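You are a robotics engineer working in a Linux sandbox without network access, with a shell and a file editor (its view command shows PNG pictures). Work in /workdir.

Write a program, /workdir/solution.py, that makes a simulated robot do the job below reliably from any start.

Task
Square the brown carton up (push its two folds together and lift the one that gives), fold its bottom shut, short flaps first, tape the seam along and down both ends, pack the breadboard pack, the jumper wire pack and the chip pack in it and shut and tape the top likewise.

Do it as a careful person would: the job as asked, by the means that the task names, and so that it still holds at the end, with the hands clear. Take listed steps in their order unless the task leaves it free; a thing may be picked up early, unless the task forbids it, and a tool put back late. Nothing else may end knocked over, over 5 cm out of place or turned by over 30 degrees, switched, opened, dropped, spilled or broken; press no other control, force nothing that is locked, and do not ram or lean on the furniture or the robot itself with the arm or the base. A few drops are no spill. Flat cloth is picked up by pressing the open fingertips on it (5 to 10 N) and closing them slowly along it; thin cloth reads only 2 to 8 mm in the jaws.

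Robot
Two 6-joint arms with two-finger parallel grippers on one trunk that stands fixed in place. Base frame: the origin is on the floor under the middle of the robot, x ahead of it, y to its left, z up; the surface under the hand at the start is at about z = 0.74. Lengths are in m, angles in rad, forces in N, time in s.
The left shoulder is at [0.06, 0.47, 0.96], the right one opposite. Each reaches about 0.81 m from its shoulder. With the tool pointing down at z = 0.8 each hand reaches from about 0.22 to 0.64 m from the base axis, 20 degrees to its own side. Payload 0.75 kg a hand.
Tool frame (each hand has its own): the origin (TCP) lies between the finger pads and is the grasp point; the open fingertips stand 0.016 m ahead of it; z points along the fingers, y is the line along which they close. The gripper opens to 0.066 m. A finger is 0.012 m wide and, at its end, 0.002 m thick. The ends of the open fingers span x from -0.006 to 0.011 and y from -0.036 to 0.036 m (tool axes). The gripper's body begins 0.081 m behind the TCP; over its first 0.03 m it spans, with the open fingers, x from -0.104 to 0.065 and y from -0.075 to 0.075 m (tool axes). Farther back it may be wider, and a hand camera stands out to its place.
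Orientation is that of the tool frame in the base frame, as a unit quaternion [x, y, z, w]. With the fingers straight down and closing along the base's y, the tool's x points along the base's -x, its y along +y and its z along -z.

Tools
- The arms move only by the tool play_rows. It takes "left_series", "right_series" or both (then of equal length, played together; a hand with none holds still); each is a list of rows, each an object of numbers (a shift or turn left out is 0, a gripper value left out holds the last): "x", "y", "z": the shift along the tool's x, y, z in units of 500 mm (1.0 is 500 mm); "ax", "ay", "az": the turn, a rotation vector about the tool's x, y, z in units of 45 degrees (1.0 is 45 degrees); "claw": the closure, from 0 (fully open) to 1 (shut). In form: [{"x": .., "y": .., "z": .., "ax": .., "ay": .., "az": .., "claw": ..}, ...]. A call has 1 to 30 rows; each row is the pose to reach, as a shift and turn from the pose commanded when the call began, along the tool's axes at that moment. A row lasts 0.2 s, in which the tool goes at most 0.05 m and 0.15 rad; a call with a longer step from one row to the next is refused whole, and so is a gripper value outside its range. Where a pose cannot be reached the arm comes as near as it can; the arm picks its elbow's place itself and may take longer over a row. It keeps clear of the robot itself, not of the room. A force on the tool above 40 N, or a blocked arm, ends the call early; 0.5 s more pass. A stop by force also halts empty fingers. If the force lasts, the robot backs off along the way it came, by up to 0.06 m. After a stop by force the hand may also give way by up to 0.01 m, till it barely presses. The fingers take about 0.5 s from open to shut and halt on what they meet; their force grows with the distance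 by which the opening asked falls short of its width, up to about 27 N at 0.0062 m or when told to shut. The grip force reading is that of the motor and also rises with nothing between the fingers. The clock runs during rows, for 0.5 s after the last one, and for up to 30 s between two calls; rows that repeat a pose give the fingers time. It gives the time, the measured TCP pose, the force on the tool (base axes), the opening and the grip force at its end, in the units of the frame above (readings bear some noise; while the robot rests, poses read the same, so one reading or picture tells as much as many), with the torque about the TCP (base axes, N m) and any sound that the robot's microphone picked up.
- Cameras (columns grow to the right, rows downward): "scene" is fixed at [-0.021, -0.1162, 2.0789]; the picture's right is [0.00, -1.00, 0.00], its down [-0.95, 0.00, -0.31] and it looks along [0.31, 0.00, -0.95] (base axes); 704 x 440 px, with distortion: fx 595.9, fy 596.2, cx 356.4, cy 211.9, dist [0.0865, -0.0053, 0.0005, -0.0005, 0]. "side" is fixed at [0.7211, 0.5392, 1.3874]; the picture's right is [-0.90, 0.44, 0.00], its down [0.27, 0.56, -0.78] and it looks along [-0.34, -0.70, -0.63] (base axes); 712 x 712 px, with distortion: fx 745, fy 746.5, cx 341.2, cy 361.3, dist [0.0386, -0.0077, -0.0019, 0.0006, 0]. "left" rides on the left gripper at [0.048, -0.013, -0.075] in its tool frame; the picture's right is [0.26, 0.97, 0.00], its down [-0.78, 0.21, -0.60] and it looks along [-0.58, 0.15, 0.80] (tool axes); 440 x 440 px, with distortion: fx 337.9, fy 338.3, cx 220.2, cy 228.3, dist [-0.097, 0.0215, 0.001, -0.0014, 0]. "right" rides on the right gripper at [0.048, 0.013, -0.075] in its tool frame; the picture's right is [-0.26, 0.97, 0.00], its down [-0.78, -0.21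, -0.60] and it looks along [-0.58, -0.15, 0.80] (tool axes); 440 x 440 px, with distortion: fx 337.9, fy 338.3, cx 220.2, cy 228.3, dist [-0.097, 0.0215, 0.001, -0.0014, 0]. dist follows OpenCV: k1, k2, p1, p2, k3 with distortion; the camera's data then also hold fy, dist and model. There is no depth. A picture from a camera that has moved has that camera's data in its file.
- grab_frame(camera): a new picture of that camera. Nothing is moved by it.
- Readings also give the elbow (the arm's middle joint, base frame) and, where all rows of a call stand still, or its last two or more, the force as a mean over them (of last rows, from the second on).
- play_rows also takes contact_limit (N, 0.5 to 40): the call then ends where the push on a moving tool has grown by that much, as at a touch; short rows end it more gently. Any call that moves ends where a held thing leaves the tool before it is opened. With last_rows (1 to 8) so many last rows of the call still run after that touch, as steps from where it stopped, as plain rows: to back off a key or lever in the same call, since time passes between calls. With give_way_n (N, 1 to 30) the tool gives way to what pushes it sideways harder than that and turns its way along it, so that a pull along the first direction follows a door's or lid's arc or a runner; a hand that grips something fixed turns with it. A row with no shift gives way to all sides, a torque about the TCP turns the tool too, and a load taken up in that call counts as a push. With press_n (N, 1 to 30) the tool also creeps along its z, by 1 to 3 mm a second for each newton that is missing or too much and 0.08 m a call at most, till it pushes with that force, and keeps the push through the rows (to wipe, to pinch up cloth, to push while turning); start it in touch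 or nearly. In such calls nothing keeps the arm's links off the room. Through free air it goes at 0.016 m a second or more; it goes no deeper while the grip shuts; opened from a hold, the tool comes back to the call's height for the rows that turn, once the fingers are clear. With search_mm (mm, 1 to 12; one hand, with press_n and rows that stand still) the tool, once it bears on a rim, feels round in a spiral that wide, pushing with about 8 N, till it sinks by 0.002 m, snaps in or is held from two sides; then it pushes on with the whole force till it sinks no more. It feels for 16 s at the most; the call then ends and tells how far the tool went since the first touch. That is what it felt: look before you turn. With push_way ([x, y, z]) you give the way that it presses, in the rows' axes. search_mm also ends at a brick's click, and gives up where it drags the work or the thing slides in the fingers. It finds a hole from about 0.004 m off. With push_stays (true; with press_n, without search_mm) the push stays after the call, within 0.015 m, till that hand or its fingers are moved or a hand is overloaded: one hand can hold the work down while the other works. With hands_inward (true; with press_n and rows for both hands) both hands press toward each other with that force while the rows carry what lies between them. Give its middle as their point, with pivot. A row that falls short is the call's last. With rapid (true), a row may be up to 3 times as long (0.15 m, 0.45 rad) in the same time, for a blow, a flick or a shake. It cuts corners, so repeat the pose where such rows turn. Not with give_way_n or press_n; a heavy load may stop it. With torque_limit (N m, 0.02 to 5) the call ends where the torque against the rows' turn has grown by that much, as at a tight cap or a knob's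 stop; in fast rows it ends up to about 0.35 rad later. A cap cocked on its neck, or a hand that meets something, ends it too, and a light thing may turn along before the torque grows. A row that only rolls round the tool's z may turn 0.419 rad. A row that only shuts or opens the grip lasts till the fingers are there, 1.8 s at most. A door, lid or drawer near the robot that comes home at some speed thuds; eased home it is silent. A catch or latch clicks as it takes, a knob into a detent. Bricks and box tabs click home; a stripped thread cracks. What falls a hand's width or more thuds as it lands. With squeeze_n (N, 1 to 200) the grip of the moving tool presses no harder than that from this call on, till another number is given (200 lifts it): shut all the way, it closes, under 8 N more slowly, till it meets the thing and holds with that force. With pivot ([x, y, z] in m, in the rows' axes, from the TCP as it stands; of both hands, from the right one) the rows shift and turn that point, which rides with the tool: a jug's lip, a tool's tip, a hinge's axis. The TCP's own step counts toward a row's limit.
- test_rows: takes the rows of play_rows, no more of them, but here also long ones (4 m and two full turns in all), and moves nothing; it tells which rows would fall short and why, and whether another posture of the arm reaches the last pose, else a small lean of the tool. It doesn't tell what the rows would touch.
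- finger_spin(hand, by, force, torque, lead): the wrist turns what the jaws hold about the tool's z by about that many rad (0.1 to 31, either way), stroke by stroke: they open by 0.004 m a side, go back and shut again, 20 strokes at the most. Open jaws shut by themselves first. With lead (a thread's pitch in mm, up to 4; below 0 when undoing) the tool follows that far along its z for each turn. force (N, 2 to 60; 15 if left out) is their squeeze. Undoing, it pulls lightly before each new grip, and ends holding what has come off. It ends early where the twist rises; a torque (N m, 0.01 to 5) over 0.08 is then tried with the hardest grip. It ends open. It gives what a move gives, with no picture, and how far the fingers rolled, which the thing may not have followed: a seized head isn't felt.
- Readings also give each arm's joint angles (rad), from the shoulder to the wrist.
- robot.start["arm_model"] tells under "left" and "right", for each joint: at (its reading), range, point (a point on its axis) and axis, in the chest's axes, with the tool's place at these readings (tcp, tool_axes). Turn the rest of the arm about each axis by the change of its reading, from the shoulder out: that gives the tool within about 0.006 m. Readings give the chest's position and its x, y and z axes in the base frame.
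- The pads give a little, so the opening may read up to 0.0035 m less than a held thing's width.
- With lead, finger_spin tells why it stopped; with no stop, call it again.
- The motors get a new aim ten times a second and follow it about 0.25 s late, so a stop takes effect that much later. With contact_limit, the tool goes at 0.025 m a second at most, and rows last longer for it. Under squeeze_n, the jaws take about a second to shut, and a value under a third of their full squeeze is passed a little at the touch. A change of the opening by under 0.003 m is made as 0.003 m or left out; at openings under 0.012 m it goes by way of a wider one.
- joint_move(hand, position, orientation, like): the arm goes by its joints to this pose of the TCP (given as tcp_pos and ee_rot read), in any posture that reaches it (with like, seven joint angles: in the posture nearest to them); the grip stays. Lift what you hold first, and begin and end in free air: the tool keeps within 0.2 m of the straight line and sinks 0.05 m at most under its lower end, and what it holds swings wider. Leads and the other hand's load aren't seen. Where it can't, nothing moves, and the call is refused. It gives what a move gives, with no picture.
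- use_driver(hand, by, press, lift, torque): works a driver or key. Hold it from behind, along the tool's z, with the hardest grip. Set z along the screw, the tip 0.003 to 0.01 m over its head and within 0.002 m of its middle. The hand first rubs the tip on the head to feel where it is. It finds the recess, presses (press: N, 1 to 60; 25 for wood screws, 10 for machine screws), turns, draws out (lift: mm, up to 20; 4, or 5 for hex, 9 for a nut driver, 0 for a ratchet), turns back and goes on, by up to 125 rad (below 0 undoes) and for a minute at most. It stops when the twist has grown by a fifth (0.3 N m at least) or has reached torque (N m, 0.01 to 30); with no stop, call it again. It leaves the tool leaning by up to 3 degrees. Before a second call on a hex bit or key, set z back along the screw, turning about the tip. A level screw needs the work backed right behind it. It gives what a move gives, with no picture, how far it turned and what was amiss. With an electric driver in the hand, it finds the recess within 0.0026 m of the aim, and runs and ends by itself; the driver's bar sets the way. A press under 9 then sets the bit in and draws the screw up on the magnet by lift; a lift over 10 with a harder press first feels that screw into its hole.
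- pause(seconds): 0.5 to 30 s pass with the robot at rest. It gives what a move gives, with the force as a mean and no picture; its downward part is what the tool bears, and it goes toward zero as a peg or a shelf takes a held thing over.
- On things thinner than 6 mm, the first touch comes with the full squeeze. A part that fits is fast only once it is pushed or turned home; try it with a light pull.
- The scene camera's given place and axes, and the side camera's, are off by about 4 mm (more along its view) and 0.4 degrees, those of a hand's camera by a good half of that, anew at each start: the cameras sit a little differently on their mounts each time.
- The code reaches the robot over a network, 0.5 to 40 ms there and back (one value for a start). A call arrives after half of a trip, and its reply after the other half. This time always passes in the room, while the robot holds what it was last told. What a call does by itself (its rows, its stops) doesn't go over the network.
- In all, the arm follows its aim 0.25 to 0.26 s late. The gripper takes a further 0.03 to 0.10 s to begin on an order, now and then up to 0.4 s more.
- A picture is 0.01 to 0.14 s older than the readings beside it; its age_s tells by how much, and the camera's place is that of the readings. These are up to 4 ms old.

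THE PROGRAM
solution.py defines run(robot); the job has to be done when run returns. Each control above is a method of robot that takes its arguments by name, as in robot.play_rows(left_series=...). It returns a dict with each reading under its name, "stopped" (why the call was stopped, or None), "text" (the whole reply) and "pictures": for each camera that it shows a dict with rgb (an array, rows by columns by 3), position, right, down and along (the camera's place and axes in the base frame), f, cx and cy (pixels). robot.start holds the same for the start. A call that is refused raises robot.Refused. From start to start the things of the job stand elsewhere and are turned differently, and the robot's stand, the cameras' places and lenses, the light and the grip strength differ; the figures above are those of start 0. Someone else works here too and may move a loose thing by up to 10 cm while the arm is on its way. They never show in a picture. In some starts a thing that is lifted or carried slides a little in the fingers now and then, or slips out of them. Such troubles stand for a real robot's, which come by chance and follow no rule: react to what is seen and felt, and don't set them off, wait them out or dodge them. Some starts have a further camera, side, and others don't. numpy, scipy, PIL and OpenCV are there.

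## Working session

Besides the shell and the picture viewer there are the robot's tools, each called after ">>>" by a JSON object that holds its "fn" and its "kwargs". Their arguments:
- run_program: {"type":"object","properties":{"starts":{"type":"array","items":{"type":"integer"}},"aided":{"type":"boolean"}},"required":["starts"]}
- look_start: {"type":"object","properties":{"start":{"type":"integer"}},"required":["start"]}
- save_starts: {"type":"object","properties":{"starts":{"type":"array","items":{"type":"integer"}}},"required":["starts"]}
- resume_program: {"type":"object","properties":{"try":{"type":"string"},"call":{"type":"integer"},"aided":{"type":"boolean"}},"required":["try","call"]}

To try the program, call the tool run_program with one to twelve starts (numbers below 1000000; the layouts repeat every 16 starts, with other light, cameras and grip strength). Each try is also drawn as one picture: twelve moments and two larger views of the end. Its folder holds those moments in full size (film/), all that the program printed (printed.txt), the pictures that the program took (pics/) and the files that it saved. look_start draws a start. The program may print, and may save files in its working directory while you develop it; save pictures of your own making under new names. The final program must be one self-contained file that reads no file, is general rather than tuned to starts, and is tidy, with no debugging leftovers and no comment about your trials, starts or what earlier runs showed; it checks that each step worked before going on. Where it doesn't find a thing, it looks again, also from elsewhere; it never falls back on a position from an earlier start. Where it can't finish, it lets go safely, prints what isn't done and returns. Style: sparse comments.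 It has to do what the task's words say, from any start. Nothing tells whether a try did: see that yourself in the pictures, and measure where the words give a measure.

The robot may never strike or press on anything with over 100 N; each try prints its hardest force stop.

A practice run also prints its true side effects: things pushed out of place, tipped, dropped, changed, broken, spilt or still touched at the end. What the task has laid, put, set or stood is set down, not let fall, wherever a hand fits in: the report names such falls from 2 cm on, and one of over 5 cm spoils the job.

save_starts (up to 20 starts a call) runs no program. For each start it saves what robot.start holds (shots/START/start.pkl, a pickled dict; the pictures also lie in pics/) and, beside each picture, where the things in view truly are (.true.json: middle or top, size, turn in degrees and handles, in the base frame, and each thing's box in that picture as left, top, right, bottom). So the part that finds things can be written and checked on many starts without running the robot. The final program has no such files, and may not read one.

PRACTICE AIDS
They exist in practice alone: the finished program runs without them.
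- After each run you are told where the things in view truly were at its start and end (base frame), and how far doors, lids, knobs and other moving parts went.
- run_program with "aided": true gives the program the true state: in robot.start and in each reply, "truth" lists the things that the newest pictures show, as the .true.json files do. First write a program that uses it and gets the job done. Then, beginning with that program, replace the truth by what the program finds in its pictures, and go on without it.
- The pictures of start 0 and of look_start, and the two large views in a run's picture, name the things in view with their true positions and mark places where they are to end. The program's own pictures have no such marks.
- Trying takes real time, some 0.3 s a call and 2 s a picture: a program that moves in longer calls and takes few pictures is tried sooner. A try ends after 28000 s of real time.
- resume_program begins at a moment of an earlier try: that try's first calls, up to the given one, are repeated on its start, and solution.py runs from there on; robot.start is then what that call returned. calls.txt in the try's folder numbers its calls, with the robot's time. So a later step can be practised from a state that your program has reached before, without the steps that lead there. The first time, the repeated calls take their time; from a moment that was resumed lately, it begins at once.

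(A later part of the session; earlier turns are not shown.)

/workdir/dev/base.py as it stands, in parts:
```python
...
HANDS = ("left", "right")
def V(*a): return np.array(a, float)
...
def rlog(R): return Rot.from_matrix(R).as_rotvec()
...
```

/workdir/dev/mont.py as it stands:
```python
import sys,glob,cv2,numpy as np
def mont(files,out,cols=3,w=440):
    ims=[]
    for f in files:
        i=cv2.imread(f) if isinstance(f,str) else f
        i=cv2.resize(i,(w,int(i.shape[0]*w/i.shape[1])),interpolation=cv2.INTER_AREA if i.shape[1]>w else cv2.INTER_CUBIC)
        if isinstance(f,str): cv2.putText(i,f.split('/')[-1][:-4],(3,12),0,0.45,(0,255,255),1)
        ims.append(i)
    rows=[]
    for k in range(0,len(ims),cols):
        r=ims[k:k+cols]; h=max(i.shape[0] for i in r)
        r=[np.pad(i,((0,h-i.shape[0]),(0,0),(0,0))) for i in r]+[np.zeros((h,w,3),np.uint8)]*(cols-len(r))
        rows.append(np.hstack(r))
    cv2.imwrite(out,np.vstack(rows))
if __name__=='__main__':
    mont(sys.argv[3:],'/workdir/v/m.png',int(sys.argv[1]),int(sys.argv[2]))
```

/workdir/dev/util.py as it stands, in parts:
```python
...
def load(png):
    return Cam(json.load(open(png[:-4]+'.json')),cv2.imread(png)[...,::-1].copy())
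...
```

View /workdir/v/m.png

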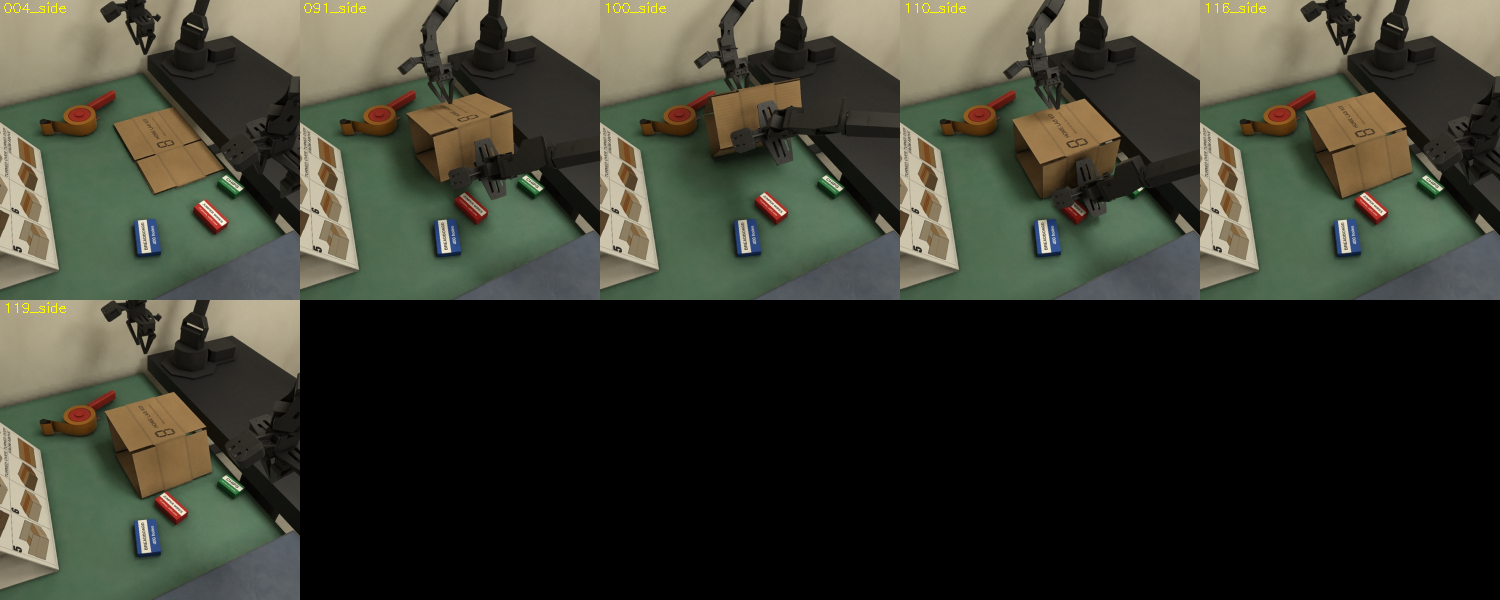

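```bash
cd /workdir; cat > dev/lg.py <<'E'
import sys; sys.path.insert(0,'/workdir/dev')
from util import *
R=os.environ.get('RUN') or sorted(glob.glob('/workdir/runs/*'))[-1]
L=[e for e in pickle.load(open(R+'/log.pkl','rb')) if e[0]=='move']
f=lambda v:','.join(f'{x:.0f}' for x in v)
for i in range(int(sys.argv[2]),min(len(L),int(sys.argv[3]))):
    _,cmd,r=L[i][:3]; s=f"{i} t{r['time_s']:.0f}"
    for h in HANDS:
        if h[0] in sys.argv[1]:
            p=V(*r[h+'_tcp_pos']); Q=Rot.from_quat(r[h+'_ee_rot']).as_matrix()
            s+=f" |{h[0]} {f(p*1000)} e {f((p-cmd[h][0])*1000)} r {f(np.degrees(rlog(Q@cmd[h][1].T)))} F {f(r[h+'_contact_force'])} w{r[h+'_width']*1000:.0f}"
    print(s,(r['stopped'] or '')[:60])
E
python3 dev/lg.py l 0 24; head -12 runs/024*/calls.txt | cut -c1-200
```

```text
0 t6 |l 331,117,817 e -3,6,-6 r 1,1,0 F -2,2,-0 w66 
1 t6 |l 333,113,820 e -3,5,-7 r 1,1,0 F -0,2,1 w66 
2 t8 |l 336,108,761 e -0,2,-2 r 1,0,0 F 0,-0,2 w66 
3 t9 |l 335,110,758 e -1,2,-3 r 1,0,0 F 1,-1,1 w66 
4 t11 |l 334,110,758 e -2,2,-4 r 1,0,0 F 0,1,1 w0 
5 t16 |l 360,360,816 e -1,-0,-0 r 0,0,-0 F 0,1,2 w0 
6 t17 |l 360,380,816 e 0,20,0 r 2,1,1 F -1,1,1 w49 stopped in row 1 (left hand): the force on the tool passed i
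7 t18 |l 359,362,942 e -1,2,-8 r 1,1,0 F 0,-0,-2 w49 
8 t21 |l 227,54,819 e 3,3,-3 r 1,-0,0 F -1,2,0 w66 
9 t22 |l 226,53,820 e 4,4,-4 r 1,-1,0 F 0,1,-1 w66 
10 t23 |l 226,53,818 e 5,5,58 r 1,-1,0 F -1,2,2 w66 
11 t23 |l 226,53,818 e 6,6,95 r 1,-1,0 F -0,2,1 w66 
12 t25 |l 226,52,818 e 6,6,95 r 1,-1,0 F -0,1,2 w0 
13 t31 |l 363,461,919 e 3,1,104 r 0,-1,0 F 0,-0,1 w0 
14 t33 |l 362,461,917 e 2,1,102 r 0,-1,0 F -1,0,-1 w66 
15 t34 |l 361,461,1043 e 1,1,93 r 0,1,0 F 1,0,-1 w66 
16 t37 |l 313,16,911 e -1,6,93 r 1,-1,-0 F -2,2,0 w0 
17 t40 |l 318,9,809 e 5,2,100 r 0,-1,-0 F 0,-1,1 w0 
18 t41 |l 316,11,781 e 6,4,98 r 1,-1,0 F -2,1,1 w0 
19 t42 |l 316,12,777 e 5,4,97 r 1,-1,-0 F -1,0,1 w0 
20 t42 |l 315,12,774 e 5,4,97 r 1,-1,0 F -0,1,2 w0 
21 t43 |l 315,12,771 e 5,4,98 r 1,-1,0 F -1,1,2 w0 
22 t44 |l 315,12,768 e 5,4,98 r 1,-1,0 F -0,1,0 w0 
23 t45 |l 315,12,765 e 5,4,97 r 1,-0,0 F -0,0,2 w0 
1 1.4 s joint_move
2 2.6 s joint_move
3 2.7 s grab_frame
4 2.7 s grab_frame
5 5.7 s play_rows
6 6.5 s play_rows
7 8.4 s play_rows
8 9.2 s play_rows
9 11.1 s play_rows
10 15.7 s play_rows
11 16.6 s play_rows
12 18.0 s play_rows
```

```bash
cd /workdir && ls && wc -l dev/*.py && cat dev/base.py
```

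```text
dev
mk
mm
pics
runs
shots
solution.py
start0
v
  128 dev/base.py
   11 dev/crop.py
   17 dev/e1.py
   27 dev/e2.py
   24 dev/e3.py
   18 dev/e4.py
   20 dev/g1.py
   35 dev/gun.py
   49 dev/kin.py
   23 dev/layouts.py
   12 dev/lg.py
   49 dev/mock.py
   16 dev/mont.py
   46 dev/s1.py
   22 dev/s2.py
   55 dev/sq.py
    5 dev/tail.py
   34 dev/util.py
  591 total
import math, time
import numpy as np
import cv2
from scipy.spatial.transform import Rotation as Rot

np.set_printoptions(precision=4, suppress=True, linewidth=150)
TABLE = 0.74
HANDS = ("left", "right")
def V(*a): return np.array(a, float)
def unit(v):
    v = np.asarray(v, float); return v / np.linalg.norm(v)
def rv(v): return Rot.from_rotvec(v).as_matrix()
def rlog(R): return Rot.from_matrix(R).as_rotvec()
def Rx(d): return rv(V(math.radians(d), 0, 0))
def Ry(d): return rv(V(0, math.radians(d), 0))
def Rz(d): return rv(V(0, 0, math.radians(d)))
DOWN = np.diag([-1.0, 1.0, -1.0])
def frame(z, y):
    z = unit(z); y = unit(y - z * np.dot(y, z))
    return np.column_stack([np.cross(y, z), y, z])

LOG = []
def save():
    import pickle; pickle.dump(LOG, open('log.pkl', 'wb'))
class Arms:
    def __init__(self, robot):
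        self.robot = robot
        self.last = robot.start
        self.cmd = {h: self.pose(h) for h in HANDS}
    def pose(self, h):
        return np.array(self.last[h + "_tcp_pos"]), Rot.from_quat(self.last[h + "_ee_rot"]).as_matrix()
    def force(self, h): return np.array(self.last[h + "_contact_force"])
    def play(self, paths, **kw):
        """paths: hand -> list of (p, R, claw), one for each row"""
        n = max(len(v) for v in paths.values())
        for h, path in paths.items():
            q = joints_of(self.last, h)
            for k, (p, R, c) in enumerate(path):
                q2 = ik(h, p, R, q)
                if margin(q2) < 0.01 or np.abs(q2 - q).max() > 0.9:
                    raise RuntimeError(f"{h} row {k}/{n} unreachable {p} q={q} -> {q2}")
                q = q2
        for i in range(0, n, 30):
            args = {}
            for h, path in paths.items():
                p0, R0 = self.cmd[h]
                rows = []
                for k in range(i, min(i + 30, n)):
                    p, R, c = path[min(k, len(path) - 1)]
                    d = R0.T @ (p - p0) / 0.5
                    a = rlog(R0.T @ R) / (math.pi / 4)
                    row = dict(zip(("x", "y", "z", "ax", "ay", "az"), map(float, [*d, *a])))
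                    if c is not None: row["claw"] = float(c)
                    rows.append(row)
                args[h + "_series"] = rows
                self.cmd[h] = (p.copy(), R.copy())
            self.last = self.robot.play_rows(**args, **kw)
            LOG.append(("move", dict(self.cmd), {k: v for k, v in self.last.items() if k not in ("pictures", "text")}))
            if self.last["stopped"]:
                print("STOP", self.last["stopped"][:75])
                for h in paths: self.cmd[h] = self.pose(h)
                return False
        return True
    def go(self, step=0.04, turn=0.12, hold=0, left=None, right=None, **kw):
        """left/right: list of waypoints (p, R, claw) (None: keep), both hands in step"""
        ways = {h: w if isinstance(w, list) else [w] for h, w in (("left", left), ("right", right)) if w is not None}
        cur = {h: self.cmd[h] for h in ways}
        paths = {h: [] for h in ways}
        for k in range(max(len(w) for w in ways.values())):
            seg = {}; n = 1
            for h, w in ways.items():
                t = tuple(w[min(k, len(w) - 1)]) + (None, None)
                p = cur[h][0] if t[0] is None else np.asarray(t[0], float)
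                R = cur[h][1] if t[1] is None else t[1]
                a = rlog(cur[h][1].T @ R)
                seg[h] = (p, R, a, t[2])
                n = max(n, math.ceil(np.linalg.norm(p - cur[h][0]) / step), math.ceil(np.linalg.norm(a) / turn))
            for h, (p, R, a, c) in seg.items():
                for j in range(1, n + 1):
                    paths[h].append((cur[h][0] + (p - cur[h][0]) * j / n, cur[h][1] @ rv(a * j / n), c))
                cur[h] = (p, R)
        for h in paths: paths[h] += [paths[h][-1]] * hold
        return self.play(paths, **kw)
    def sync(self, h, p, R):
        q = ik(h, p, R, joints_of(self.last, h)); s = SIGN[h]
        self.last = self.robot.joint_move(hand=h, position=list(map(float, p)), orientation=list(map(float, Rot.from_matrix(R).as_quat())),
                                          like=[float(x) for x in (s * q[0], q[1], 0, q[2], s * q[3], q[4], s * q[5])])
        self.cmd[h] = (p.copy(), R.copy())
    def swing(self, **goal):
        """hand=(p, R[, claw]): by the joints"""
        paths = {}; qs = {}; n = 1
        for h, g in goal.items():
            q0 = ik(h, *self.cmd[h], joints_of(self.last, h)); q1 = ik(h, g[0], g[1], q0); qs[h] = (q0, q1)
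            P = [fk(h, q0 + (q1 - q0) * t) for t in np.linspace(0, 1, 21)]
            n = max(n, math.ceil(20 * max(max(np.linalg.norm(a[0] - b[0]) / 0.04, np.linalg.norm(rlog(a[1].T @ b[1])) / 0.12) for a, b in zip(P, P[1:]))))
        for h, (q0, q1) in qs.items():
            paths[h] = [(*fk(h, q0 + (q1 - q0) * k / n), (tuple(goal[h]) + (None,))[2]) for k in range(1, n + 1)]
        return self.play(paths)
    def show(self, tag="", hands=HANDS):
        s = f"[{tag}] t={self.last['time_s']:.1f}"
        f = lambda v: ",".join(f"{x:.0f}" for x in v)
        for h in hands:
            p, R = self.pose(h)
            s += f" | {h[0].upper()} {f(p * 1000)} e {f((p - self.cmd[h][0]) * 1000)} r {f(np.degrees(rlog(R @ self.cmd[h][1].T)))} F {f(self.force(h))} w{self.last[h + '_width'] * 1000:.0f}"
        print(s)
    def snap(self, cam):
        r = self.robot.grab_frame(camera=cam)
        self.shot = r
        LOG.append(("pic", cam, {k: v for k, v in self.last.items() if k not in ("pictures", "text")}, r["pictures"][cam], r.get("truth")))
        return r["pictures"][cam]
    def truth(self, cam=None):
        if cam: self.snap(cam); src = self.shot
        else: src = self.last
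        return {t["name"].replace("brown carton ", ""): t for t in src.get("truth", [])}
    def tell(self, tag="", cam=None, gun=False, hands=(), keys=None):
        T = self.truth(cam)
        s = f"<{tag}> "
        for n, t in sorted(T.items()):
            k = ''.join(w[0] for w in n.split())
            if "now" in t and (k == "lw" or (k[-1] == "f" and abs(t["now"]) > 0.9) or (k == "rw" and "left wall" not in T)): s += f"{k}={t['now']:.0f} "
        f = lambda v: ",".join(f"{x:.0f}" for x in v)
        for n in ("brown carton", "red tape gun")[:1 + gun]:
            if n in T: s += f"| {f(np.array(T[n]['centre']) * 1000)} y{T[n].get('yaw'):.0f} t{T[n].get('tilt')} "
        for h in hands:
            p, R = self.pose(h)
            s += f"| {h[0].upper()} e {f((p - self.cmd[h][0]) * 1000)} F {f(self.force(h))} "
        print(s)
        return T
```

```bash
cd /workdir && cat dev/kin.py dev/sq.py dev/s2.py dev/tail.py mk mm dev/mock.py
```

```text
SIGN = {"left": -1.0, "right": 1.0}
SHOULDER = {"left": V(0.06, 0.47, 0.96), "right": V(0.06, -0.47, 0.96)}
UPPER, BENT, FORE, HANDLEN = math.hypot(0.3, 0.06), math.atan2(0.06, 0.3), 0.3, 0.2
LIMITS = np.array([[-3.05, 3.05], [-1.81, 1.22], [0.04, 3.1], [-3.05, 3.05], [-1.83, 2.19], [-3.05, 3.05]])
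TOOL0 = np.array([[0, 0, 1.0], [0, 1, 0], [-1, 0, 0]])

def _r(axis, a):
    c, s = math.cos(a), math.sin(a)
    if axis == 0: return np.array([[1, 0, 0], [0, c, -s], [0, s, c]])
    if axis == 1: return np.array([[c, 0, s], [0, 1, 0], [-s, 0, c]])
    return np.array([[c, -s, 0], [s, c, 0], [0, 0, 1]])

def joints_of(reply, h):
    q, s = reply[h + "_joint angles"], SIGN[h]
    return V(s * q[0], q[1], q[3], s * q[4], q[5], s * q[6])

def chain(h, q):
    """Joint axes, points on them, and the tool's pose."""
    R1 = _r(2, q[0])
    elbow = SHOULDER[h] + R1 @ _r(1, q[1]) @ V(0.06, 0, 0.3)
    R3 = R1 @ _r(1, q[1] + q[2] - math.pi / 2)
    wrist = elbow + R3[:, 0] * FORE
    R4 = R3 @ _r(0, q[3])
    R = R4 @ _r(1, q[4]) @ _r(0, q[5]) @ TOOL0
    axes = np.array([V(0, 0, 1), R1[:, 1], R1[:, 1], R3[:, 0], R4[:, 1], R[:, 2]])
    points = np.array([SHOULDER[h], SHOULDER[h], elbow, wrist, wrist, wrist])
    return axes, points, wrist + R[:, 2] * HANDLEN, R

def fk(h, q): return chain(h, q)[2:]

def ik(h, p, R, near=None):
    w = p - R[:, 2] * HANDLEN - SHOULDER[h]
    r, d = math.hypot(w[0], w[1]), np.linalg.norm(w)
    if not 0.1 < d < UPPER + FORE - 1e-4: return None
    q1 = math.atan2(w[1], w[0])
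    lean = math.atan2(r, w[2]) - math.acos((UPPER ** 2 + d * d - FORE ** 2) / (2 * UPPER * d))
    q2 = lean - BENT
    q3 = math.acos((d * d - UPPER ** 2 - FORE ** 2) / (2 * UPPER * FORE)) + BENT
    M = (_r(2, q1) @ _r(1, q2 + q3 - math.pi / 2)).T @ R @ TOOL0.T
    out = []
    for s in (1, -1):
        q = V(q1, q2, q3, math.atan2(s * M[1, 0], -s * M[2, 0]), s * math.acos(np.clip(M[0, 0], -1, 1)), math.atan2(s * M[0, 1], s * M[0, 2]))
        out.append(q)
    if near is None: return out[0]
    return min(out, key=lambda q: np.abs(q - near).sum())

def margin(q):
    return -9.0 if q is None else float(min((q - LIMITS[:, 0]).min(), (LIMITS[:, 1] - q).min()))
def _f(v): return ','.join(f'{x:.0f}' for x in v)
class Servo:
    def __init__(s,A,TIP): s.A=A; s.TIP=TIP; s.want={}; s.R={}
    def tip(s,h): p,Q=s.A.pose(h); return p+Q@s.TIP[h]
    def jump(s,claw={},**kw): return s.A.go(**{h:(s.want[h]-s.R[h]@s.TIP[h],s.R[h],claw.get(h)) for h in s.want},**kw)
    def step(s,new={},push=None,gain=0.6,step=0.01,newR={}):
        A=s.A; g={}
        for h in s.want:
            p,Q=A.cmd[h]; e=(s.want[h]-s.tip(h))*gain
            if h in new: e+=new[h]-s.want[h]; s.want[h]=new[h].copy()
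            if h=='right' and push is not None: d=unit(push); e+=push-d*(e@d)
            Q2=rv(gain*rlog(s.R[h]@A.pose(h)[1].T))@Q
            if h in newR: Q2=newR[h]@s.R[h].T@Q2; s.R[h]=newR[h]
            g[h]=(p+Q@s.TIP[h]+e-Q2@s.TIP[h],Q2)
        return A.go(**g,step=step)
    def touch(s,d=V(0,0,-1),F=5,n=20,ds=0.003):
        A=s.A; F0={h:-A.force(h)@d for h in s.want}; done={}
        for k in range(n):
            A.go(**{h:(A.cmd[h][0]+d*ds,None) for h in s.want if h not in done})
            for h in s.want:
                if h not in done and -A.force(h)@d>F0[h]+F: done[h]=s.tip(h)
            if len(done)==len(s.want): break
        return {h:done.get(h,s.want[h]) for h in s.want}
def pinch(A,hl=0.001,hr=0.008):
    t=A.truth('scene')['brown carton']
    W = Rz(t['yaw']+90); O = V(*t['centre'][:2],0.74); ey=W[:,1]
    S=Servo(A,{'left':V(0,-0.002,0.012),'right':V(0,-0.033,0.012)})
    S.R={'left':W@Rx(-40)@DOWN,'right':W@Rx(33)@DOWN}
    S.want={'left':O+W@V(0,0.118,0.07),'right':O+W@V(0,-0.258,0.07)}
    S.jump({'left':1,'right':0})
    S.step({h:V(*S.want[h][:2],0.757) for h in HANDS}); S.step()
    z=S.touch(); print(_f(V(z['left'][2],z['right'][2])*1000))
    S.want['left'][2]=z['left'][2]+hl; S.want['right'][2]=z['right'][2]+hr
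    S.step(); S.step(); S.step()
    for k in range(5): S.step({'left':S.want['left']-ey*0.0038,'right':S.want['right']+ey*0.0034})
    for k in range(15):
        if -A.force('right')@ey>7: break
        S.step(push=ey*0.003)
    return S,ey
def vee(th,al):
    al=math.radians(al); be=math.radians(th)-al
    return V(0.2*math.cos(al),0.2*math.sin(al)),V(-0.14*math.cos(be),0.14*math.sin(be))
def opener(A,S,ey):
    for k in range(12):
        F=-A.force('right')@ey
        S.step({'right':S.want['right']+V(0,0,0.005*(F>9))},push=ey*(0.003 if F<14 else 0.0005))
        if S.want['right'][2]>0.785: break
    A.tell('pop',hands=HANDS)
def park(A,t,dest):
    p=V(*t['centre']); yaw=(t['yaw']+90)%180-90
    R=Rz(yaw)@DOWN; S=Servo(A,{'left':V(0,0,0)}); S.R={'left':R}; S.want={'left':p+V(0,0,0.07)}
    S.jump({'left':0}); S.step(); S.step({'left':p+V(0,0,0.005)}); S.step()
    A.go(left=(None,None,1),hold=4)
    A.go(left=[(V(p[0],p[1],0.88),R),(V(dest[0],dest[1],0.88),DOWN),(V(*dest)+V(0,0,p[2]-0.74+0.003),DOWN)],step=0.03,hold=1)
    A.go(left=(None,None,0),hold=3); A.go(left=(V(dest[0],dest[1],0.95),DOWN))
def run(robot):
    A = Arms(robot)
    A.sync('left',V(0.3,0.2,1.0),DOWN); A.sync('right',V(0.3,-0.4,1.0),DOWN)
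    T=A.truth('scene'); T.update(A.truth('side')); park(A,T['jumper wire pack'],(0.36,0.36,0.8)); park(A,T['chip pack'],(0.36,0.46,0.8))
    S,ey=pinch(A)
    S.want['right']+=ey*((S.tip('right')-S.want['right'])@ey)
    for k in range(10): S.step({h:S.want[h]+V(0.005,0,0) for h in HANDS},push=ey*(0.002 if -A.force('right')@ey<7 else 1e-5))
    A.tell('moved',hands=HANDS)
    a0=S.tip('left'); c0=S.tip('right')
    opener(A,S,ey)
    S.want['right']=S.tip('right')
    def to(th,al):
        a,c=vee(th,al); ar,cr=vee(2,0); up=V(0,0,1)
        S.step({'left':a0+ey*(a-ar)[0]+up*(a-ar)[1],'right':c0+ey*(c-cr)[0]+up*(c-cr)[1]})
    def rep(th):
        T=A.truth(); w=T.get('left wall') or T['right wall']; print(f"{th}:{w['now']:.0f}/{T['brown carton']['tilt']}({_f(A.force('right')[1:])})",end=' ')
    for th in list(range(25,126,5))+list(range(120,79,-5)):
        al=max(0,th-70) if th>=max(locals().get('top',0),0) else max(0,(th-90)*55/35); top=max(th,locals().get('top',0))
        to(th,al); rep(th)
        if th in (90,125): A.snap('side')
    A.go(left=(A.cmd['left'][0]+V(0,0.03,0.02),None),right=(A.cmd['right'][0]+V(0,-0.04,0.03),None),step=0.01); rep('free')
    A.go(left=(V(0.3,0.2,1.0),DOWN),right=(V(0.3,-0.4,1.0),DOWN)); A.snap('side'); robot.pause(seconds=20); A.tell('later','side')

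_run=run
def run(robot):
    try: _run(robot)
    finally: save()
#!/bin/bash
cd /workdir; cat "$@" > solution.py
#!/bin/bash
# mm cols width pattern... : montage of the newest run's pictures (without the start's)
cd /workdir; rm -f v/m.png; R=${RUN:-$(ls -d runs/* | tail -1)}; c=$1; w=$2; shift 2; f=""
for p in "$@"; do f="$f $(ls $R/pics/$p.png | grep -v /000_)"; done
python3 dev/mont.py $c $w $f
# kinematic dry run of solution.py: python3 dev/mock.py START
import sys,os,copy,runpy; sys.path.insert(0,'/workdir/dev')
from util import *
class Refused(Exception): pass
class Mock:
    Refused=Refused
    def __init__(s,n):
        s.start=pickle.load(open(f'/workdir/shots/{n}/start.pkl','rb')); s.r=copy.deepcopy(s.start); s.T={}
        for f in glob.glob(f'/workdir/shots/{n}/pics/*.true.json'):
            for t in json.load(open(f))['things']: s.T[t['name']]=t
        s.start['truth']=s.r['truth']=list(s.T.values()); s.r['stopped']=None; s.held=None
        s.P={h:(V(*s.r[h+'_tcp_pos']),Rot.from_quat(s.r[h+'_ee_rot']).as_matrix()) for h in HANDS}
    def set(s,h,p,R,like=None):
        q=ik(h,p,R,joints_of(s.r,h) if like is None else like); assert margin(q)>0,(h,p,q); g=SIGN[h]
        s.P[h]=(p,R); s.r[h+'_tcp_pos']=list(p); s.r[h+'_ee_rot']=list(Rot.from_matrix(R).as_quat()); s.r[h+'_joint angles']=[g*q[0],q[1],0,q[2],g*q[3],q[4],g*q[5]]
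        if h=='right' and s.held:
            t=s.T['red tape gun']; G=R@s.held[1]; c=p+R@s.held[0]
            t.update(centre=list(c),yaw=math.degrees(math.atan2(G[1,0],G[0,0])),tilt=math.degrees(math.acos(G[2,2])),handles=[list(c+G@V(-0.0935,-0.0175,0))])
    def play_rows(s,**kw):
        for h in HANDS:
            rows=kw.get(h+'_series')
            if not rows: continue
            assert len(rows)<=30
            p0,R0=s.P[h]
            for r in rows:
                p=p0+R0@V(*[r.get(k,0) for k in 'xyz'])*0.5; R=R0@rv(V(*[r.get('a'+k,0) for k in 'xyz'])*math.pi/4)
                assert np.linalg.norm(p-s.P[h][0])<0.0501*(3 if kw.get('rapid') else 1)
                s.set(h,p,R)
                if 'claw' in r:
                    s.r[h+'_width']=0.066*(1-r['claw']); t=s.T['red tape gun']
                    if h=='right' and r['claw']>0.9 and not s.held and np.linalg.norm(p-V(*t['handles'][0]))<0.06:
                        G=Rz(t['yaw']); W=G@Ry(40); s.held=(R.T@W@G.T@(V(*t['centre'])-p),R.T@W)
            n=len(rows)
        s.r['time_s']+=0.5+0.2*n
        return copy.copy(s.r)
    def joint_move(s,hand,position,orientation,like=None):
        s.set(hand,V(*position),Rot.from_quat(orientation).as_matrix(),like and joints_of({hand+'_joint angles':like},hand)); return copy.copy(s.r)
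    def pause(s,seconds): return copy.copy(s.r)
    def grab_frame(s,camera): return dict(pictures={camera:s.start['pictures'][camera]},truth=s.r['truth'])
os.makedirs('/tmp/mock',exist_ok=True); os.chdir('/tmp/mock')
m=Mock(int(sys.argv[1]))
import io,contextlib,traceback
o=io.StringIO()
try:
    with contextlib.redirect_stdout(o): runpy.run_path('/workdir/solution.py')['run'](m)
    print('mock ok, t=%.0f'%m.r['time_s'])
except Exception:
    print(o.getvalue()[-300:]); print(''.join(traceback.format_exc().splitlines(True)[-12:])[-900:])
if len(sys.argv)>2: print(o.getvalue())
```

```bash
cd /workdir && cat dev/gun.py dev/util.py dev/layouts.py dev/lg.py dev/crop.py dev/mont.py; ls runs runs/024 ; cat shots/0/pics/000_scene.true.json | head -c 5000
```

```text
from scipy.optimize import least_squares
def gunR(az,lean):
    z=-V(math.cos(math.radians(az)),math.sin(math.radians(az)),0); x=V(0,0,-1)
    return np.column_stack([x,np.cross(z,x),z])@Rz(lean)
ROLLER=V(0.141,-0.05,0); GRASP=V(-0.055,-0.018,-0.004)
EYE={'left':(V(0.048,-0.013,-0.075),unit(V(-0.58,0.15,0.8))),'right':(V(0.048,0.013,-0.075),unit(V(-0.58,-0.15,0.8)))}
def look(h,target,az,down,dist):
    d=V(math.cos(math.radians(az))*math.cos(math.radians(down)),math.sin(math.radians(az))*math.cos(math.radians(down)),-math.sin(math.radians(down)))
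    side=V(-math.sin(math.radians(az)),math.cos(math.radians(az)),0)
    R=frame(d,side)@frame(EYE[h][1],V(0,1,0)).T
    return (target-d*dist-R@EYE[h][0],R)
def truegun(t,R0):
    c=V(*t['centre']); hd=V(*t['handles'][0])-c
    def res(x):
        R=rv(x)@R0; y=math.radians(t['yaw'])
        return np.r_[(R@V(-0.0935,-0.0175,0)-hd)/0.0005,(math.degrees(math.acos(R[2,2]))-t['tilt'])/0.4,(R[1,0]*math.cos(y)-R[0,0]*math.sin(y))/0.01,x/0.2]
    return c,rv(least_squares(res,np.zeros(3)).x)@R0
class Gun:
    def __init__(s,A): s.A=A; s.TG=Ry(-40)@DOWN; s.PG=GRASP
    def pick(s,g,x=-0.055):
        A=s.A; G=Rz(g['yaw']); p=V(*g['centre'])+G@V(x,-0.018,-0.004); R=G@DOWN
        A.go(right=[(p+V(0,0,0.08),R,0),(p,R,0)],hold=1)
        A.go(right=(None,None,1),hold=5)
        A.go(right=(p+V(0,0,0.22),R),step=0.02,hold=2)
    def true(s): return truegun(s.A.truth()['red tape gun'],s.A.pose('right')[1]@s.TG.T)
    def learn(s):
        c,G=s.true(); p,R=s.A.cmd['right']; s.TG=G.T@R; s.PG=G.T@(p-c)
    def at(s,r,lean,az=90):
        G=gunR(az,lean); return (r+G@(s.PG-ROLLER),G@s.TG)
    def tell(s,tag,cam=None):
        A=s.A
        if cam: A.snap(cam)
        c,G=s.true(); P,Q=A.pose('right'); f=lambda v:','.join(f'{x:.0f}' for x in v)
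        gx=Q.T@G[:,0]; t=A.truth().get('brown carton')
        print(tag,'ro',f((c+G@ROLLER)*1000),'roll %.0f tw %.0f'%(math.degrees(math.asin(G[2,2])),math.degrees(math.atan2(gx[2],-gx[0]))),'e',f((P-A.cmd['right'][0])*1000),'F',f(A.force('right')),'c',t and f(V(*t['centre'])*1000),*[l for l in A.last['text'].split('\n') if 'sound' in l or 'heard' in l])
import sys,json,pickle,glob,os
sys.path.insert(0,'/workdir/dev')
from base import *
from mont import mont
from scipy.optimize import least_squares
class Cam:
    def __init__(s,d,rgb=None):
        s.p=np.array(d['position'],float); R=np.column_stack([d['right'],d['down'],d['along']]).astype(float)
        u,_,vt=np.linalg.svd(R); s.R=u@vt
        s.K=np.array([[d['f'],0,d['cx']],[0,d.get('fy',d['f']),d['cy']],[0,0,1.]]); s.dist=np.array(d.get('dist',[0]*5),float)
        s.rgb=d.get('rgb') if rgb is None else rgb
    def proj(s,P):
        P=np.asarray(P,float); q=(P-s.p)@s.R
        x=q[...,0]/q[...,2]; y=q[...,1]/q[...,2]; r2=x*x+y*y; k1,k2,p1,p2,k3=s.dist
        f=1+k1*r2+k2*r2*r2
        return np.stack([(x*f+2*p1*x*y+p2*(r2+2*x*x))*s.K[0,0]+s.K[0,2],(y*f+p1*(r2+2*y*y)+2*p2*x*y)*s.K[1,1]+s.K[1,2]],-1)
    def ray(s,uv):
        n=cv2.undistortPoints(np.asarray(uv,float).reshape(-1,1,2),s.K,s.dist).reshape(-1,2)
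        return np.c_[n,np.ones(len(n))]@s.R.T
    def onz(s,uv,z):
        r=s.ray(uv); return s.p+r*((z-s.p[2])/r[:,2])[:,None]
    def moved(s,x):
        import copy; c=copy.copy(s); c.R=rv(x[:3])@s.R; c.p=s.p+x[3:6]; return c
    def ortho(s,o,ex,ey,w,h,res):
        u,v=np.meshgrid(np.arange(w)-w/2,np.arange(h)-h/2)
        P=np.asarray(o)+u[...,None]*res*np.asarray(ex)+v[...,None]*res*np.asarray(ey)
        m=s.proj(P).astype(np.float32)
        return cv2.remap(s.rgb,m[...,0],m[...,1],cv2.INTER_CUBIC)
def load(png):
    return Cam(json.load(open(png[:-4]+'.json')),cv2.imread(png)[...,::-1].copy())
def boxpts(t):
    s=np.array(t['size'])/2
    return np.array(t['centre'])+np.array([[a,b,c] for a in(-1,1) for b in(-1,1) for c in(-1,1)])*s@Rz(t['yaw']).T
exec(open('/workdir/dev/kin.py').read())
import sys; sys.path.insert(0,'/workdir/dev')
from util import *
def things(n):
    T={}
    for f in glob.glob(f'/workdir/shots/{n}/pics/*.true.json'):
        for t in json.load(open(f))['things']: T[t['name']]=t
    return T
if __name__=='__main__':
    ims=[]
    for n in range(16):
        T=things(n); im=np.full((290,370,3),255,np.uint8)
        px=lambda P:np.int32(np.c_[(0.3-np.atleast_2d(P)[:,1])*380,(0.85-np.atleast_2d(P)[:,0])*380])
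        def box(c,yaw,x0,x1,y0,y1,col):
            P=V(*c)+np.array([[x0,y0,0],[x1,y0,0],[x1,y1,0],[x0,y1,0]])@Rz(yaw).T; cv2.polylines(im,[px(P)],True,col,1)
        for x in np.arange(0.2,0.81,0.1): cv2.line(im,tuple(px(V(x,0.3))[0]),tuple(px(V(x,-0.7))[0]),(225,225,225))
        for y in np.arange(-0.6,0.31,0.1): cv2.line(im,tuple(px(V(0.1,y))[0]),tuple(px(V(0.85,y))[0]),(225,225,225) if abs(y)>0.01 else (150,150,150))
        for k,t in T.items():
            if k=='brown carton': box(t['centre'],t['yaw']+90,-0.12,0.12,-0.24,0.1,(0,100,200)); box(t['centre'],t['yaw']+90,-0.05,0.05,-0.24,0.1,(0,100,200))
            elif 'gun' in k:
                box(t['centre'],t['yaw'],-0.1535,-0.027,-0.03,-0.006,(0,0,255)); cv2.circle(im,tuple(px(V(*t['centre'])+Rz(t['yaw'])@V(0.033,0.0075,0))[0]),21,(0,0,255)); cv2.circle(im,tuple(px(V(*t['centre'])+Rz(t['yaw'])@V(0.141,-0.05,0))[0]),5,(0,0,0))
            elif 'pack' in k or 'leaflet' in k: s=t['size']; box(t['centre'],t['yaw'],-s[0]/2,s[0]/2,-s[1]/2,s[1]/2,{'b':(255,0,0),'j':(0,0,200),'ch':(0,150,0)}.get(k[:2] if k[0]=='c' else k[0],(0,0,0)))
        cv2.putText(im,str(n),(3,15),0,0.5,(0,0,0)); cv2.rectangle(im,(0,0),(369,289),(0,0,0)); ims.append(im)
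    cv2.imwrite('/workdir/v/lay.png',np.vstack([np.hstack(ims[i:i+4]) for i in range(0,16,4)]))
import sys; sys.path.insert(0,'/workdir/dev')
from util import *
R=os.environ.get('RUN') or sorted(glob.glob('/workdir/runs/*'))[-1]
L=[e for e in pickle.load(open(R+'/log.pkl','rb')) if e[0]=='move']
f=lambda v:','.join(f'{x:.0f}' for x in v)
for i in range(int(sys.argv[2]),min(len(L),int(sys.argv[3]))):
    _,cmd,r=L[i][:3]; s=f"{i} t{r['time_s']:.0f}"
    for h in HANDS:
        if h[0] in sys.argv[1]:
            p=V(*r[h+'_tcp_pos']); Q=Rot.from_quat(r[h+'_ee_rot']).as_matrix()
            s+=f" |{h[0]} {f(p*1000)} e {f((p-cmd[h][0])*1000)} r {f(np.degrees(rlog(Q@cmd[h][1].T)))} F {f(r[h+'_contact_force'])} w{r[h+'_width']*1000:.0f}"
    print(s,(r['stopped'] or '')[:60])
import sys,cv2,numpy as np,glob,os
# crop.py cols scale x0 y0 x1 y1 patterns
cols,sc=int(sys.argv[1]),float(sys.argv[2]); x0,y0,x1,y1=map(int,sys.argv[3:7])
R=os.environ.get('RUN') or sorted(glob.glob('/workdir/runs/*'))[-1]
fs=[f for p in sys.argv[7:] for f in sorted(glob.glob(f'{R}/pics/{p}.png')) if '/000_' not in f]
ims=[]
for f in fs:
    im=cv2.resize(cv2.imread(f)[y0:y1,x0:x1],None,fx=sc,fy=sc,interpolation=cv2.INTER_CUBIC if sc>1 else cv2.INTER_AREA)
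    cv2.putText(im,os.path.basename(f)[:-4],(2,12),0,0.45,(0,255,255),1); ims.append(im)
while len(ims)%cols: ims.append(ims[0]*0)
cv2.imwrite('/workdir/v/m.png',np.vstack([np.hstack(ims[i:i+cols]) for i in range(0,len(ims),cols)]))
import sys,glob,cv2,numpy as np
def mont(files,out,cols=3,w=440):
    ims=[]
    for f in files:
        i=cv2.imread(f) if isinstance(f,str) else f
        i=cv2.resize(i,(w,int(i.shape[0]*w/i.shape[1])),interpolation=cv2.INTER_AREA if i.shape[1]>w else cv2.INTER_CUBIC)
        if isinstance(f,str): cv2.putText(i,f.split('/')[-1][:-4],(3,12),0,0.45,(0,255,255),1)
        ims.append(i)
    rows=[]
    for k in range(0,len(ims),cols):
        r=ims[k:k+cols]; h=max(i.shape[0] for i in r)
        r=[np.pad(i,((0,h-i.shape[0]),(0,0),(0,0))) for i in r]+[np.zeros((h,w,3),np.uint8)]*(cols-len(r))
        rows.append(np.hstack(r))
    cv2.imwrite(out,np.vstack(rows))
if __name__=='__main__':
    mont(sys.argv[3:],'/workdir/v/m.png',int(sys.argv[1]),int(sys.argv[2]))
runs:
002_start4
003_start4
004_start4
005_start12
006_start12
007_start12
008_start1
009_start1
010_start1
011_start6
012_start4
013_start4
014_start4
015_start4
016_start4
017_start4
018_start4
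019_start4
020_start6
021_start6
022_start6
023_start6
024_start6
{"time_s": 0.0, "things": [{"name": "brown carton", "centre": [0.324, -0.124, 0.742], "size": [0.2, 0.101, 0.004], "yaw": -102.0, "tilt": 0, "foot_top_z": [0.74, 0.743]}, {"name": "breadboard pack", "centre": [0.595, 0.119, 0.75], "size": [0.092, 0.057, 0.02], "yaw": -38.0, "tilt": 0, "foot_top_z": [0.74, 0.76], "box": [238, 116, 282, 159]}, {"name": "brown carton inside", "top": [0.28, -0.115, 0.813], "size": [0.188, 0.128], "yaw": -102.0}, {"name": "jumper wire pack", "centre": [0.418, 0.076, 0.753], "size": [0.086, 0.044, 0.026], "yaw": 91.0, "tilt": 0, "foot_top_z": [0.74, 0.766], "box": [255, 195, 293, 216]}, {"name": "chip pack", "centre": [0.516, -0.049, 0.752], "size": [0.064, 0.042, 0.024], "yaw": 68.0, "tilt": 0, "foot_top_z": [0.74, 0.764], "box": [312, 154, 344, 179]}, {"name": "brown carton left wall", "centre": [0.33, -0.094, 0.748], "moves": "turns", "axis": [-0.98, 0.21, 0.0], "pivot": [0.316, -0.163, 0.749], "now": 2.0, "shut_open": [90.0, 0.0], "box": [313, 217, 380, 268]}, {"name": "brown carton left top flap", "centre": [0.411, -0.112, 0.748], "handles": [[0.438, -0.117, 0.748]], "moves": "turns", "axis": [0.21, 0.98, -0.03], "pivot": [0.376, -0.104, 0.748], "now": 0.0, "shut_open": [90.0, 0.0], "box": [324, 190, 383, 228]}, {"name": "brown carton left bottom flap", "centre": [0.25, -0.077, 0.748], "handles": [[0.218, -0.093, 0.749]], "moves": "turns", "axis": [-0.21, -0.98, 0.03], "pivot": [0.285, -0.085, 0.748], "now": 0.0, "shut_open": [90.0, 0.0], "box": [307, 256, 371, 298]}, {"name": "brown carton back wall", "centre": [0.295, -0.261, 0.751], "moves": "turns", "axis": [-0.98, 0.21, 0.0], "pivot": [0.274, -0.358, 0.749], "now": 178.0, "shut_open": [90.0, 0.0], "box": [372, 227, 466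, 288]}, {"name": "brown carton front top flap", "centre": [0.408, -0.142, 0.742], "handles": [[0.435, -0.147, 0.742]], "moves": "turns", "axis": [-0.21, -0.98, 0.0], "pivot": [0.374, -0.134, 0.742], "now": 0.0, "shut_open": [90.0, 0.0], "box": [330, 189, 387, 228]}, {"name": "brown carton front bottom flap", "centre": [0.24, -0.106, 0.742], "handles": [[0.22, -0.069, 0.742]], "moves": "turns", "axis": [0.21, 0.98, 0.0], "pivot": [0.274, -0.113, 0.742], "now": 0.0, "shut_open": [90.0, 0.0], "box": [307, 269, 375, 302]}, {"name": "brown carton back top flap", "centre": [0.379, -0.279, 0.751], "handles": [[0.406, -0.284, 0.751]], "moves": "turns", "axis": [0.21, 0.98, 0.0], "pivot": [0.344, -0.271, 0.751], "now": 0.0, "shut_open": [90.0, 0.0], "box": [383, 207, 456, 242]}, {"name": "brown carton back bottom flap", "centre": [0.21, -0.243, 0.751], "handles": [[0.177, -0.269, 0.751]], "moves": "turns", "axis": [-0.21, -0.98, 0.0], "pivot": [0.245, -0.25, 0.751], "now": 0.0, "shut_open": [90.0, 0.0], "box": [368, 269, 458, 302]}, {"name": "red meter lead", "centre": [0.57, 0.408, 0.806], "corners": [[0.721, 0.371, 0.802], [0.544, 0.587, 0.854], [0.484, 0.52, 0.802], [0.604, 0.302, 0.802]], "top_z": 0.855, "box": [35, 77, 180, 173]}, {"name": "black meter lead", "centre": [0.577, 0.406, 0.806], "corners": [[0.724, 0.314, 0.802], [0.728, 0.448, 0.802], [0.473, 0.592, 0.81], [0.49, 0.308, 0.802]], "top_z": 0.854, "box": [22, 67, 193, 183]}, {"name": "red tape gun", "centre": [0.428, -0.483, 0.769], "size": [0.307, 0.125, 0.058], "yaw": 2.0, "tilt": 0, "foot_top_z": [0.74, 0.798], "handles": [[0.335, -0.504, 0.769]], "box": [483, 133, 537, 247]}]}ls: cannot access 'runs/024': No such file or directory
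```

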